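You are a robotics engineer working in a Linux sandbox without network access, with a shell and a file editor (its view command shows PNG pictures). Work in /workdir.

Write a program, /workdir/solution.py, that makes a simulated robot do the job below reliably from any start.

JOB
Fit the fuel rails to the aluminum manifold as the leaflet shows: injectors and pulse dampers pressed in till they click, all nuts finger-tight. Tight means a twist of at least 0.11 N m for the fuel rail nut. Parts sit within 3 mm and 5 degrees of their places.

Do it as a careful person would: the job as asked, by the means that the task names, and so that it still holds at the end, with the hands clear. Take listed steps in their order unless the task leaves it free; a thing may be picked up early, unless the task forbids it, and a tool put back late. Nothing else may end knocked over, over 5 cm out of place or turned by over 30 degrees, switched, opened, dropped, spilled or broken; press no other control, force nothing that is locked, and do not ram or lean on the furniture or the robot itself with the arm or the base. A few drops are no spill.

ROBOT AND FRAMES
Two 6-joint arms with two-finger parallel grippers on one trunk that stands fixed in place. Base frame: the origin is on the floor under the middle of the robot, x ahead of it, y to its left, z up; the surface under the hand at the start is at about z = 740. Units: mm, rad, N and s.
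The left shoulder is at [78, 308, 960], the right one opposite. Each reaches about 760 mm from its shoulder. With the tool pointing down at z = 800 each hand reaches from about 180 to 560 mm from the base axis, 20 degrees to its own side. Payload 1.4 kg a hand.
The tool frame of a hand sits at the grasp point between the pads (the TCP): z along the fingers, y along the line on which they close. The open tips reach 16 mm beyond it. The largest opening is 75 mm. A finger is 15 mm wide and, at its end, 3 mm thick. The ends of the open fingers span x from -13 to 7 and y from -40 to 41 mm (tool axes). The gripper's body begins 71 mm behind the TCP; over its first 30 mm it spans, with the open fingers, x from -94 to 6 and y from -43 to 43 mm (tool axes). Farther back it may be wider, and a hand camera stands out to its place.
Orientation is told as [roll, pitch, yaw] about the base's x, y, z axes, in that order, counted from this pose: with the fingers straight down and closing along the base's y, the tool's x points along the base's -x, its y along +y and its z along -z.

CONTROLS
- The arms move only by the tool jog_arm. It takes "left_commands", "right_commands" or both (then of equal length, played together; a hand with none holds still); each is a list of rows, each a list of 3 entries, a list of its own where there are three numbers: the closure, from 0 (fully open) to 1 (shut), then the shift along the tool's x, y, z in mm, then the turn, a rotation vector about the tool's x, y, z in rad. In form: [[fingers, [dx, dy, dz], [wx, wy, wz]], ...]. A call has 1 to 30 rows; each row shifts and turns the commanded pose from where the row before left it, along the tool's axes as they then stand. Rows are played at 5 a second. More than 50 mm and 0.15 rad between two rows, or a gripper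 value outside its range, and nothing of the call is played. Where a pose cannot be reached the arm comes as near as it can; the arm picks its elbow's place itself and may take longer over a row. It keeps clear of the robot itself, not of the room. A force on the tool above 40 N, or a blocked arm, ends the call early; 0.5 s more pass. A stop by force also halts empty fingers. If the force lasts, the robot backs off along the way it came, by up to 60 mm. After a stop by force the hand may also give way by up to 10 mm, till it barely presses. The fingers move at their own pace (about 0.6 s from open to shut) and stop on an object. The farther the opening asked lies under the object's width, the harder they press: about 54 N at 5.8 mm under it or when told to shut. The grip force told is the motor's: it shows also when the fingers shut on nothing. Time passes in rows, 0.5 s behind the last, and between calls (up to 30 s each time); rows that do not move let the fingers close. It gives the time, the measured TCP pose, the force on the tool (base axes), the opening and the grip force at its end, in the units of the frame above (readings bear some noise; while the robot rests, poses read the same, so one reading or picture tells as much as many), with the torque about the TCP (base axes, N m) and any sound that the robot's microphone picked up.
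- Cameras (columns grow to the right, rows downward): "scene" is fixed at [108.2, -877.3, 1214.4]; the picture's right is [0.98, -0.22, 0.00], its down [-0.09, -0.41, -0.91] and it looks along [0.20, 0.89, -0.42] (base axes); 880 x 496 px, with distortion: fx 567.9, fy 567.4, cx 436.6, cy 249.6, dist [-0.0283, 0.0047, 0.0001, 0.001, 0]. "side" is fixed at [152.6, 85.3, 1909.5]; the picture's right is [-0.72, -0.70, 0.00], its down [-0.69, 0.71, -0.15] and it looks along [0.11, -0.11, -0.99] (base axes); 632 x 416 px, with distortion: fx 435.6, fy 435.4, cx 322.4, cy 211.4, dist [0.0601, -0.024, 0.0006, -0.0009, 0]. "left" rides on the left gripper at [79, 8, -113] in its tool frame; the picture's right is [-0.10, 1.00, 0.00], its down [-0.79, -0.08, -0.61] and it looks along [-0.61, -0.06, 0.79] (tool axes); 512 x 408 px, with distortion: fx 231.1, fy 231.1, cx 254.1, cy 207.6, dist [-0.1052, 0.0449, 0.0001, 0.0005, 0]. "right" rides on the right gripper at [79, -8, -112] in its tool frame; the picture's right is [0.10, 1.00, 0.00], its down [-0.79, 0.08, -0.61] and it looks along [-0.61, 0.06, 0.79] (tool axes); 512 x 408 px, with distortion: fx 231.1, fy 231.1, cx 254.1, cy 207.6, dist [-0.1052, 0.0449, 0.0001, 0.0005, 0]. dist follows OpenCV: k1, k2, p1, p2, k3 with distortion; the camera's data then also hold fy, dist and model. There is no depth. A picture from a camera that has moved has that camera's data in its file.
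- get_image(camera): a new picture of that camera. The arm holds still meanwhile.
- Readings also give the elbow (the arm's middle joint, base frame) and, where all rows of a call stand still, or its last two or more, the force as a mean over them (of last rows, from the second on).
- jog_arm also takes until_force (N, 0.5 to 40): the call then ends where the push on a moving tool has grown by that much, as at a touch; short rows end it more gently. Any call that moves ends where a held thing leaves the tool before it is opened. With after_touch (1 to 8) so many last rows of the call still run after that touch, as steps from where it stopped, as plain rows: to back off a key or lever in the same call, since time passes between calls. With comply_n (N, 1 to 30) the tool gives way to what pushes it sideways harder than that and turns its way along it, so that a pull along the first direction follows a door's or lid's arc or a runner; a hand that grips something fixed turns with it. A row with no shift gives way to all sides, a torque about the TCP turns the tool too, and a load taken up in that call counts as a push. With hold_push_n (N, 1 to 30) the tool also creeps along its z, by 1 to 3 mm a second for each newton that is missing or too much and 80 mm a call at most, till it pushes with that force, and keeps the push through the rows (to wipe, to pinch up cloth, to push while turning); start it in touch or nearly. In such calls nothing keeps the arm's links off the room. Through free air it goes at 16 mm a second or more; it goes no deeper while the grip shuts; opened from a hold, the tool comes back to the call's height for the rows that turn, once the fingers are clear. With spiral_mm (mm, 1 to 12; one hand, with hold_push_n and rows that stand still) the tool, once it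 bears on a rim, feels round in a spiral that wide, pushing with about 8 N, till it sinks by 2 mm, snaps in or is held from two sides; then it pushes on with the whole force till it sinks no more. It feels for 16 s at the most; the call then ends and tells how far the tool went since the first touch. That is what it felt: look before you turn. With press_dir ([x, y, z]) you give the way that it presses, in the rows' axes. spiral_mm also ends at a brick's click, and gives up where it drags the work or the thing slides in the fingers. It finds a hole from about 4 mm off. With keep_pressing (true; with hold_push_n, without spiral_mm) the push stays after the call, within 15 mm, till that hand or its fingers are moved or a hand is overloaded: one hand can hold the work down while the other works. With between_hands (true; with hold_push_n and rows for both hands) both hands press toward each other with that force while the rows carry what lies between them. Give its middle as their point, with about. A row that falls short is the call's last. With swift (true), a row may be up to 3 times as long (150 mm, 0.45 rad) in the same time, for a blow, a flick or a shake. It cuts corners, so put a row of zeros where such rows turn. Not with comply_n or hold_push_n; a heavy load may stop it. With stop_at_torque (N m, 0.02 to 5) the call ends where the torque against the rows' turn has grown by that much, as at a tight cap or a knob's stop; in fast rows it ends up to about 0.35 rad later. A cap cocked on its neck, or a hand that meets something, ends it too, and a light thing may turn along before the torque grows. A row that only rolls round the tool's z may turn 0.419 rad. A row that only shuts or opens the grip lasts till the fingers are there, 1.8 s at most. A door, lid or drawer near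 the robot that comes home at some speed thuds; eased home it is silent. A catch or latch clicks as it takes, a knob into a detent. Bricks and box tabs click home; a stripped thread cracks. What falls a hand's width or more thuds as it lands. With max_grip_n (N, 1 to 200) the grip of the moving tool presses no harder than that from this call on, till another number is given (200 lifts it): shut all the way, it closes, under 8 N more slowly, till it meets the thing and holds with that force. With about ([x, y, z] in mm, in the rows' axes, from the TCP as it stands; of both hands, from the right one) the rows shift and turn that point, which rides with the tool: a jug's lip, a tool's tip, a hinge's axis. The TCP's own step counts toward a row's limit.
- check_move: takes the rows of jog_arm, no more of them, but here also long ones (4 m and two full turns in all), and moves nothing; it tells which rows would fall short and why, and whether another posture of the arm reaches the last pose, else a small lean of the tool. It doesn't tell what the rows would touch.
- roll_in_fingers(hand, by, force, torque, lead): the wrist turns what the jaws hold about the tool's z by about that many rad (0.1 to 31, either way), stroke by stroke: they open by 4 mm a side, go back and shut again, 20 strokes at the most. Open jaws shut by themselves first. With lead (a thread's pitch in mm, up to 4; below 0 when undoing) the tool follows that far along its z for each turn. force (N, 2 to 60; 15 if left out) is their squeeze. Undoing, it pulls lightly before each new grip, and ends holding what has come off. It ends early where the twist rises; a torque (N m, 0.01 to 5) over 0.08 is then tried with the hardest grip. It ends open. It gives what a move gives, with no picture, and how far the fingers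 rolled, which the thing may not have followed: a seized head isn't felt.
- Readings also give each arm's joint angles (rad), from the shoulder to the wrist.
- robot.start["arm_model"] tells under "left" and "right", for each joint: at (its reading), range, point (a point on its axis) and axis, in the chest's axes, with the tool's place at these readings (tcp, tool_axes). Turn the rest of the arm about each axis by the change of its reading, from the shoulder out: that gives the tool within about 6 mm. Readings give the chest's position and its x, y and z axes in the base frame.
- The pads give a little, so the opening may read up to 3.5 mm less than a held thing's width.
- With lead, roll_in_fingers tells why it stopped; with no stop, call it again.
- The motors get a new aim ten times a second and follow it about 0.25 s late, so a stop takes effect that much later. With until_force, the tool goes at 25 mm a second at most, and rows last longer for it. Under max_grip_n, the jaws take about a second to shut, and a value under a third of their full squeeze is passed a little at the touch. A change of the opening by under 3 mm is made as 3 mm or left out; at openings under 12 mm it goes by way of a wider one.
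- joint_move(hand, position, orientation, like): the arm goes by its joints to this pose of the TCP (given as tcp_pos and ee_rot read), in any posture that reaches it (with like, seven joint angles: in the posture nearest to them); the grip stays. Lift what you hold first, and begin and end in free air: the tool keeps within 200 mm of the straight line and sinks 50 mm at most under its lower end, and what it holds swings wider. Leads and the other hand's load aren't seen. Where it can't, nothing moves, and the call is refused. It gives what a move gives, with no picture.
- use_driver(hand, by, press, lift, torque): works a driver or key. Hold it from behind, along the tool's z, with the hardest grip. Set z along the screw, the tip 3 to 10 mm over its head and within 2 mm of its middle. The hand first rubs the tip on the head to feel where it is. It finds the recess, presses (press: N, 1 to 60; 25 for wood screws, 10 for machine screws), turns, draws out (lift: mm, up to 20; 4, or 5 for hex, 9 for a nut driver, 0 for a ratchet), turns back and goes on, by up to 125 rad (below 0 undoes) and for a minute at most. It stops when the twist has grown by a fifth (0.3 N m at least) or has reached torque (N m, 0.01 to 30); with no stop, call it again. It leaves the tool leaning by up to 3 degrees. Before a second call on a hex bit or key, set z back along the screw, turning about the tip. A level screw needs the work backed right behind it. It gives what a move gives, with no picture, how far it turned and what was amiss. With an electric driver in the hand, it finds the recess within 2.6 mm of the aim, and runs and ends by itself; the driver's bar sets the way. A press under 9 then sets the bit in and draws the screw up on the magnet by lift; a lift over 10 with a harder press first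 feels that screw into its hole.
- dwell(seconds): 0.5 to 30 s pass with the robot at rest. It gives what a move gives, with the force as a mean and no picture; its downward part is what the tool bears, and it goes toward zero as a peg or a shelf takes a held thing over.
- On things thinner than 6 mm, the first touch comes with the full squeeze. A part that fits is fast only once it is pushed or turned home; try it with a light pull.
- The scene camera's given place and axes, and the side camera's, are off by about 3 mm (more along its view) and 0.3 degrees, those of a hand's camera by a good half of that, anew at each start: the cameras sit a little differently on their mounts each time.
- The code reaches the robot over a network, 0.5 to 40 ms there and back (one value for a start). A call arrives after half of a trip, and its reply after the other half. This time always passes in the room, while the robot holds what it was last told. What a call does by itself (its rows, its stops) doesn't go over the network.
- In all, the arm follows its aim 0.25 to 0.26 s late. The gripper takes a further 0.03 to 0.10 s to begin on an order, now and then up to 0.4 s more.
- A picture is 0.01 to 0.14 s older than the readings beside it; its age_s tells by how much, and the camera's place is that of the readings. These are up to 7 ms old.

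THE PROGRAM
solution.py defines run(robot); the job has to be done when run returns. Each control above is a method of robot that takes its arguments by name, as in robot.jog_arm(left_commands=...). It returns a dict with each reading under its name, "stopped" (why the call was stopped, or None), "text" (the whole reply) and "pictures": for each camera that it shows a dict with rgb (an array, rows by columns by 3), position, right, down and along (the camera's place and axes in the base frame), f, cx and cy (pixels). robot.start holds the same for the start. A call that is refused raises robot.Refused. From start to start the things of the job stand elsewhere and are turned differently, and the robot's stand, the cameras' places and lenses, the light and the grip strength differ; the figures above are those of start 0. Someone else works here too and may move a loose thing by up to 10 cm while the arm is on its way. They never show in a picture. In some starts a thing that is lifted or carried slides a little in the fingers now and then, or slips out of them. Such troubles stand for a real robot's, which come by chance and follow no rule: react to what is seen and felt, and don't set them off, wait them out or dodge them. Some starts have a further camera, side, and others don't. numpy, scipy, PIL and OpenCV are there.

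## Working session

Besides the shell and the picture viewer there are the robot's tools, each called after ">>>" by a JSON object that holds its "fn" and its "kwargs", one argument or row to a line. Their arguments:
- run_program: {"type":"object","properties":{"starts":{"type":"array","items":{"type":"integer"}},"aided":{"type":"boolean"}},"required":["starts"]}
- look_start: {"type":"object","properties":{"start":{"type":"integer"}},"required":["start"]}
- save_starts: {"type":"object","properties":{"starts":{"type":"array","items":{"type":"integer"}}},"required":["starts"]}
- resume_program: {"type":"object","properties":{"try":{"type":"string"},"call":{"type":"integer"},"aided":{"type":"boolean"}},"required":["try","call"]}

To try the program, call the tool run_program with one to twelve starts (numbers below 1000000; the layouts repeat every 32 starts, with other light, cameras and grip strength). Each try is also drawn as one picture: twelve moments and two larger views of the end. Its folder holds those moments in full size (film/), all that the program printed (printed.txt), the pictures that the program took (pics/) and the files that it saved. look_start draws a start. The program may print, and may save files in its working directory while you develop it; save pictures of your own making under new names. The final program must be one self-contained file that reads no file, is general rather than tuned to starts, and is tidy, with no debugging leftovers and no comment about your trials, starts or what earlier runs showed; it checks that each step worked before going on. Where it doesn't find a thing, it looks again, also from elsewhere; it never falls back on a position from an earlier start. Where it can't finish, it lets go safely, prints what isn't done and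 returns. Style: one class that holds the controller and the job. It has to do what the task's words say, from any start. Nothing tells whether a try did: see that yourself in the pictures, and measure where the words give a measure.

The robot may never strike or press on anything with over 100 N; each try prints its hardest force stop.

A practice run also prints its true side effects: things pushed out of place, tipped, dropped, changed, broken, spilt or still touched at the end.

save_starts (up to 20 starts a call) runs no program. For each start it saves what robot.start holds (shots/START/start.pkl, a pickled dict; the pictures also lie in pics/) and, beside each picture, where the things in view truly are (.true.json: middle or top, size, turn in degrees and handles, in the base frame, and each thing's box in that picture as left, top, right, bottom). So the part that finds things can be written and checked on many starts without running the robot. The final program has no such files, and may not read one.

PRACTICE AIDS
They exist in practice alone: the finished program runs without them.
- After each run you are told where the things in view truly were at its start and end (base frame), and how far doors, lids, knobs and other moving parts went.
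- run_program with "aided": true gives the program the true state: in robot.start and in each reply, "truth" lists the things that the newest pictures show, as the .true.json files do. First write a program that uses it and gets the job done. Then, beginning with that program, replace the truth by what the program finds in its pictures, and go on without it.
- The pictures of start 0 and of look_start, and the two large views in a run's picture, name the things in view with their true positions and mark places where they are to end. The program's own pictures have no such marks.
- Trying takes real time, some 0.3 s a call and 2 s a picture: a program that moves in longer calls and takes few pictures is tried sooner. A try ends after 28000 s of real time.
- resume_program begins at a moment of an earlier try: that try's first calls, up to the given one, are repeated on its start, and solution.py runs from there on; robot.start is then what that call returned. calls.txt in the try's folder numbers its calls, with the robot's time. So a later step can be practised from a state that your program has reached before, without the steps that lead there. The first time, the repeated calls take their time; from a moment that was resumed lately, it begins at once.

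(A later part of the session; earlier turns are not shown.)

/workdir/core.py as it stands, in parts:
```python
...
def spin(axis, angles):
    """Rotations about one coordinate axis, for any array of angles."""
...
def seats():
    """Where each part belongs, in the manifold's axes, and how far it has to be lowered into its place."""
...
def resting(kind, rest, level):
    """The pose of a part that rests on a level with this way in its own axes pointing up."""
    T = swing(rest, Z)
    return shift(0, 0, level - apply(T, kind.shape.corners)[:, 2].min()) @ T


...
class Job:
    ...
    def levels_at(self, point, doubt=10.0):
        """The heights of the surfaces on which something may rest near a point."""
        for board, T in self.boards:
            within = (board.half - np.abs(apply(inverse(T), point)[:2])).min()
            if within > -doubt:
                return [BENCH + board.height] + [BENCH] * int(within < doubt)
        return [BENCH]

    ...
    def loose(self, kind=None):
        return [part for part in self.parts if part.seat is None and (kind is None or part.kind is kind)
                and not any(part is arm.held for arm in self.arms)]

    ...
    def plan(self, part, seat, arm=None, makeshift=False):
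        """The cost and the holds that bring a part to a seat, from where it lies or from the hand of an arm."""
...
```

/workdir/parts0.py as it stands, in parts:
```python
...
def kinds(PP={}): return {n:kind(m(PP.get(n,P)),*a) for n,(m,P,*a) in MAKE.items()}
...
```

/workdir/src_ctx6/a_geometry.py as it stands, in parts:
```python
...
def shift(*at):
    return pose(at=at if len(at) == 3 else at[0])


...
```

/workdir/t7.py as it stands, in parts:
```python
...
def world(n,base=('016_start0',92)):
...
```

View /workdir/v/a.png

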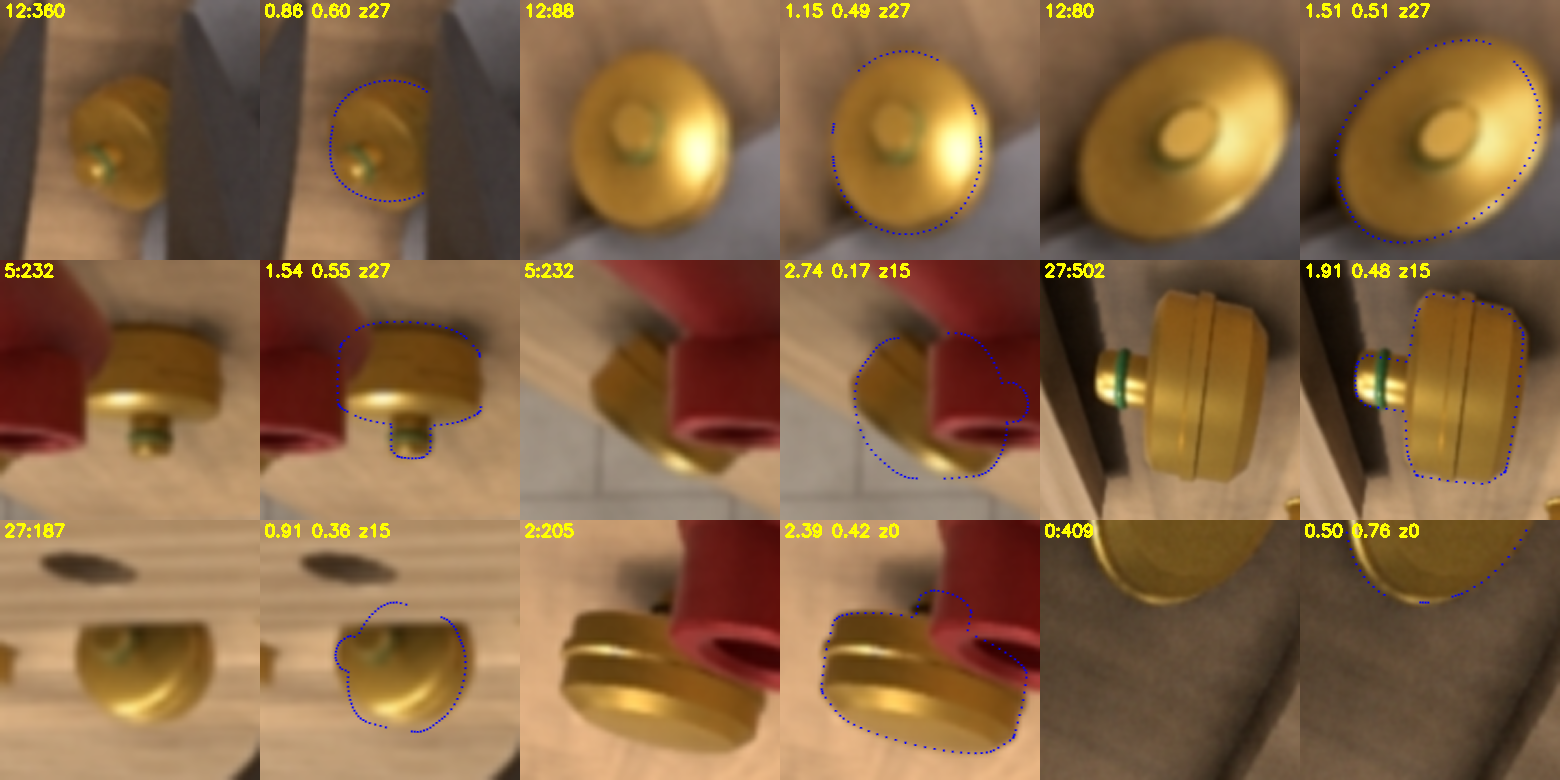

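```bash
cd /workdir && cat t7.py; cat t8.py; sed -n 1,40p src/a_geometry.py; cat ed.py
```

```text
from spy import *
TR=pickle.load(open('truth.pkl','rb'))
def world(n,base=('016_start0',92)):
    "a job with the true layout n"
    j=restore(None,*base);s=pickle.load(open(f'shots/{n}/start.pkl','rb'));j.robot=Record(start=s,calls=0);lg=core.log;core.log=lambda *a:0
    j.seats=seats();j.parts=[];j.manifold=None;V=j.fixed_views(False);j.find_manifold(V);j.manifold=shift(*(j.manifold[:2,3]/50).round()*50,740)
    for v in V: v.wood=wood_tint(v)
    j.find_leaflet(V);core.log=lg
    j.boards=[(b,j.manifold@shift(*b.usual,0)) for b in (RACK,TRAY)];j.parts=[]
    for t in TR[n]:
        k=j.kinds[[x for x in ('injector','spacer','nut','damper','rail') if x in t['name']][0]]
        if t['tilt']<20: T=spin(2,np.radians(t['yaw']));z=t['foot_top_z'][0]
        elif t['tilt']>160: T=spin(0,np.pi);z=t['foot_top_z'][1]
        else:
            T=resting(k,k.rests[1] if k.name=='injector' else k.rests[-1],740);z=T[2,3]
            if k.name=='injector': T=spin(2,np.radians(t['yaw'])-heading(T[:3,0]))@T
        T[2,3]=z;T[:2,3]+=np.array(t['centre'][:2])-apply(T,k.shape.middle)[:2]
        j.parts.append(Record(kind=k,pose=T,seat=None,shunned=[],merit=1,worth=1))
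    for i,(b,T) in enumerate(j.boards):
        for d in sorted(itertools.product(range(-30,31,6),repeat=2),key=lambda d:np.hypot(*d)):
            U=shift(*d,0)@T
            if min(clearance(apply(p.pose,p.kind.spots),[(b.shape,U)]).min() for p in j.parts if apply(p.pose,p.kind.shape.corners)[:,2].min()<741)>3: j.boards[i]=(b,U);break
    return j
def draw_world(j,f=1.2,marks=()):
    im=np.full((int(620*f),int(1300*f),3),60,np.uint8);px=lambda p:np.int32(np.c_[650-p[:,1],760-p[:,0]]*f)
    for s,T in sorted(j.scene(),key=lambda x:-x[0].radius):
        for o in s.solids: cv2.fillConvexPoly(im,cv2.convexHull(px(apply(T,o.corners))),list(PAINTS.values())[o.paint])
    for m in marks: cv2.circle(im,tuple(map(int,px(m[None])[0])),int(45*f),(255,255,0),1)
    return im
if __name__=='__main__':
  for n in eval(sys.argv[1]):
    j=world(n);out=[];t=time.time()
    for name in sys.argv[2].split(','):
        k=j.kinds[name]
        for other in j.kinds:
            if other==name: break
            for s in j.seats[other]:
                if s.part is None:
                    p=(j.loose(j.kinds[other]) or [None])[0]
                    if p: p.pose=j.manifold@s.place;p.seat=s;s.part=p
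        for s in j.seats[name]:
            if not j.loose(k): break
            (c,H),p=min(((j.plan(p,s),p) for p in j.loose(k)),key=lambda x:x[0][0])
            if not H: (c,H),p=min(((j.plan(p,s,makeshift=True),p) for p in j.loose(k)),key=lambda x:x[0][0]);out.append('m')
            out.append(f'{c:.0f}' if H else f'INF{apply(p.pose,k.shape.middle)[:2].round()}{j.seats[name].index(s) if 0 else ""}')
            p.pose=j.manifold@s.place;p.seat=s;s.part=p
        out.append('|')
    print(n,j.manifold[:2,3],*out,f'{time.time()-t:.0f}s',flush=True)
from t7 import *
t=time.time();part_kinds();print(time.time()-t,{n:len(k.grasps.tools) for n,k in part_kinds().items()})
def diag(j,p):
    k=p.kind;G=k.grasps;h=possible_holds(j.arms,k,[site(p.pose)],G.tools,np.zeros(len(G.tools)));best=-99;n=0
    for i,a in enumerate(j.arms):
        r=h.arm==i
        if not r.any(): continue
        A=readings_for(a,approach_poses(h.poses[h.rows[r]]@G.tools[h.grasp[r]],np.zeros(r.sum())+j.depth_of(p)));ok=(slack(A)>0).all(0);n+=ok.sum()
        if ok.any(): best=max(best,room_for(a,A[:,ok],j.scene(without=[p]),G.widths[h.grasp[r]][ok]+PLAY,horizon=8).min(0).max())
    return len(h.arm),n,best
for n in range(32):
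    j=world(n)
    for p in j.parts:
        if diag(j,p)[2]<.3:
            t=time.time();c=apply(p.pose,p.kind.shape.middle);G=makeshift_grasps(j.arms,p,j.depth_of(p),j.scene(without=[p]),j.random)
            G=[g for g in G if len(g.tools)]
            print(n,p.kind.name[:3],*c[:2].round().astype(int),*[f'n{len(g.tools)} w{g.widths[0]:.0f} d{g.demerits[0]:.1f}' for g in G] or ['NONE'],f'{time.time()-t:.0f}s',end='; ')
"""Fits the fuel rails to the manifold in the order of the leaflet."""
import itertools
from types import SimpleNamespace as Record

import cv2
import numpy as np
from scipy.sparse.csgraph import dijkstra
from scipy.spatial import ConvexHull
from scipy.spatial.transform import Rotation

# ---------------------------------------------------------------------------
# Rigid motions: poses are 4 x 4 matrices, in mm and rad
# ---------------------------------------------------------------------------

X, Y, Z = np.eye(3)


def unit(v):
    v = np.asarray(v, float)
    return v / np.maximum(np.linalg.norm(v, axis=-1, keepdims=True), 1e-12)


def pose(axes=np.eye(3), at=(0, 0, 0)):
    T = np.eye(4)
    T[:3, :3], T[:3, 3] = axes, at
    return T


def shift(*at):
    return pose(at=at if len(at) == 3 else at[0])


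def turn(vector, about=(0, 0, 0)):
    """The rotation by a rotation vector about a point."""
    R = cv2.Rodrigues(np.asarray(vector, float))[0]
    return pose(R, about - R @ about)


def turn_of(T):
    return Rotation.from_matrix(T[:3, :3]).as_rotvec()
def sub(f,a,b):
    f='/workdir/src/'+f if '/' not in f else f
    s=open(f).read();assert s.count(a)==1,(s.count(a),a);open(f,'w').write(s.replace(a,b))
def between(f,a,b,new):
    "replace from the start of a up to (not including) b"
    f='/workdir/src/'+f if '/' not in f else f
    s=open(f).read();assert s.count(a)==1,(s.count(a),a);i=s.index(a);j=s.index(b,i+len(a)) if b else len(s);open(f,'w').write(s[:i]+new+s[j:])
```

```bash
cd /workdir && grep -n -A8 "^PAINTS" src/a_geometry.py; cat > t14.py <<'E'
from t7 import *
# odd rests: can flipped / lying brass parts be planned?
for n in eval(sys.argv[1]):
    j=world(n);out=[];t=time.time()
    for name in('injector','spacer','rail'):
        for s,p in zip(j.seats[name],j.loose(j.kinds[name])): p.pose=j.manifold@s.place;p.seat=s;s.part=p
    for name in('nut','damper'):
        k=j.kinds[name];ps=j.loose(j.kinds['nut'])[:2];j.parts=[p for p in j.parts if p.seat]
        for xy in((250,-420),(520,-350)):
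            for rest in k.rests[1:]:
                T=shift(*xy,0)@spin(2,n)@resting(k,rest,BENCH);T=shift(0,0,j.levels_at(T[:3,3],0)[0]-BENCH)@T
                p=Record(kind=k,pose=T,seat=None,shunned=[],merit=1,worth=1)
                c,H=j.plan(p,j.seats[name][0])
                if not H: c,H=j.plan(p,j.seats[name][0],makeshift=True)
                print(n,name,xy,'%.1f'%c,' | '.join(map(tell,H)))
    print(time.time()-t)
E
python3 t14.py "[0,9]"
```

```text
90:PAINTS = {
91-    "wood": (160, 122, 82), "alloy": (120, 120, 124), "hole": (28, 26, 26),
92-    "black": (42, 40, 42), "teal": (35, 125, 125), "steel": (160, 152, 150),
93-    "red": (150, 30, 30), "brass": (150, 110, 28), "seal": (110, 45, 30),
94-    "robot": (48, 46, 46), "paper": (190, 180, 175),
95-}
96-PAINT = {name: index for index, name in enumerate(PAINTS)}
97-
98-
0 nut (250, -420) inf 
0 nut (250, -420) 12.1 r@[ 250 -420] t82 l8 w16.2 | r@[ 355 -492] t82 l8 w16.2 | r@[ 355 -492] t82 l49 w14.2 | r@seat[490   5] t0 l33 w14.2
0 nut (520, -350) inf 
0 nut (520, -350) 5.3 r@[ 520 -350] t82 l42 w15.2 | r@seat[490   5] t0 l40 w15.2
0 damper (250, -420) 12.1 r@[ 250 -420] t180 l50 w30.3 | r@[ 357 -483] t90 l40 w30.3 | r@[ 357 -483] t90 l33 w30.3 | r@seat[466 168] t0 l57 w30.3
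0 damper (250, -420) 11.3 r@[ 250 -420] t90 l33 w30.3 | r@[ 343 -507] t90 l33 w30.3 | r@[ 343 -507] t90 l33 w30.3 | r@seat[466 168] t0 l57 w30.3
0 damper (520, -350) 12.1 r@[ 520 -350] t180 l50 w30.3 | r@[ 357 -483] t90 l40 w30.3 | r@[ 357 -483] t90 l33 w30.3 | r@seat[466 168] t0 l57 w30.3
0 damper (520, -350) 11.3 r@[ 520 -350] t90 l0 w30.3 | r@[ 343 -507] t90 l0 w30.3 | r@[ 343 -507] t90 l33 w30.3 | r@seat[466 168] t0 l57 w30.3
4.855519533157349
9 nut (250, -420) inf 
9 nut (250, -420) 5.1 r@[ 250 -420] t82 l16 w14.6 | r@seat[640   5] t0 l66 w14.6
9 nut (520, -350) inf 
9 nut (520, -350) inf 
9 damper (250, -420) 12.4 r@[ 250 -420] t180 l50 w30.3 | r@[ 335 -194] t90 l40 w30.3 | l@[ 335 -194] t90 l45 w30.3 | l@seat[616 168] t0 l45 w30.3
9 damper (250, -420) 11.2 r@[ 250 -420] t90 l40 w30.3 | r@[350 105] t0 l50 w30.3 | l@[350 105] t0 l33 w30.3 | l@seat[616 168] t0 l33 w30.3
9 damper (520, -350) 17.7 r@[ 520 -350] t180 l43 w8.2 | r@[328 168] t90 l47 w8.2 | l@[328 168] t90 l33 w30.3 | l@seat[616 168] t0 l57 w30.3
9 damper (520, -350) 17.8 r@[ 520 -350] t90 l23 w30.2 | r@[263 -97] t90 l9 w30.2 | l@[263 -97] t90 l33 w30.3 | l@seat[616 168] t0 l57 w30.3
9.299567699432373
```

```bash
cd /workdir; wc -l src/*.py; cat stub.py; cat spy.py
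```

```text
   197 src/a_geometry.py
   199 src/b_arm.py
   173 src/c_vision.py
   202 src/d_parts.py
   251 src/e_finder.py
   165 src/f_plan.py
   586 src/g_job.py
   601 src/h_hand.py
    27 src/z_dev.py
  2401 total
import sys,os,threading,time,re
os.environ['OMP_NUM_THREADS']='1';os.environ['OPENBLAS_NUM_THREADS']='1'
sys.path.insert(0,'/workdir')
def run(robot):
    sys.stdout=sys.stderr=open('out.txt','w')
    src=open('/workdir/exp.py').read();limit=int((re.findall(r'LIMIT=(\d+)',src) or [900])[0])
    t=threading.Timer(limit+120,lambda:os._exit(3));t.daemon=True;t.start()
    g={};exec(src,g);sys.modules['spy'].END[0]=time.time()+limit
    try: g['run'](robot)
    except KeyboardInterrupt: print('WATCHDOG')
    finally: t.cancel();sys.stdout.flush()
from dev import *
import core,os,traceback,re
cv2.setNumThreads(1)
STD=re.compile(r'^(clock|left_|right_|chest|left joints allow|right joints allow)|joints allow a turn')
END=[time.time()+900]
class Spy:
    def __init__(s,robot,calls=0): s.robot=robot;s.start=robot.start;s.Refused=robot.Refused;s.calls=calls;s.truth=robot.start.get('truth')
    def __getattr__(s,name):
        def f(**k):
            s.calls+=1
            if time.time()>END[0]: raise KeyboardInterrupt
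            try: r=getattr(s.robot,name)(**k)
            except s.Refused as e: core.log('REFUSED',name,e);raise
            if r.get('truth'): s.truth=r['truth']
            t=' / '.join(l for l in r['text'].split('\n') if l.strip() and not STD.search(l))
            if name!='get_image' and t: core.log(name,r['stopped'],'>>',t[:420])
            return r
        return f
class P(pickle.Pickler):
    def persistent_id(s,o): return s.ids.get(id(o))
def consts(j): return {**{'kind'+n:k for n,k in j.kinds.items()},'RACK':RACK,'TRAY':TRAY}
def checkpoint(j,tag=''):
    with open(f'state{j.robot.calls}.pkl','wb') as f:
        p=P(f);p.ids={id(o):n for n,o in consts(j).items()};p.dump({k:v for k,v in vars(j).items() if k not in('robot','kinds','reply')})
    core.log('CHECKPOINT',j.robot.calls,tag)
def restore(robot,run,call,cls=None):
    j=(cls or Job).__new__(cls or Job);j.kinds=part_kinds();u=pickle.Unpickler(open(f'/workdir/runs/{run}/state{call}.pkl','rb'));u.persistent_load=consts(j).get
    vars(j).update(u.load());j.reply={'clock':0};core.JOB[0]=j
    if robot is not None: j.robot=Spy(robot,call);j.reply=robot.start
    return j
def start_no(): return int(re.findall(r'start(\d+)',os.getcwd())[-1])
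class Dbg(list):
    "saves each fit as a small picture instead of keeping it"
    def append(s,item):
        v,k,f=item;os.makedirs('fits',exist_ok=True);n=len(os.listdir('fits'))
        big=k.name in('anchor','rail');box=(0,0,512,300) if big else around(v,apply(f.pose,k.shape.middle),60)
        im=draw(v,[(k.shape,f.pose)],f=1.5 if big else 3,box=box) if not big else draw(v,[(k.shape,f.pose)],f=2,box=box)
        cv2.imwrite(f'fits/{v.number}_{n}_{k.name}.png',im[...,::-1])
def truth(j,name,cam='scene'):
    j.robot.get_image(camera=cam)
    return [t for t in j.robot.truth if name in t['name']]
```

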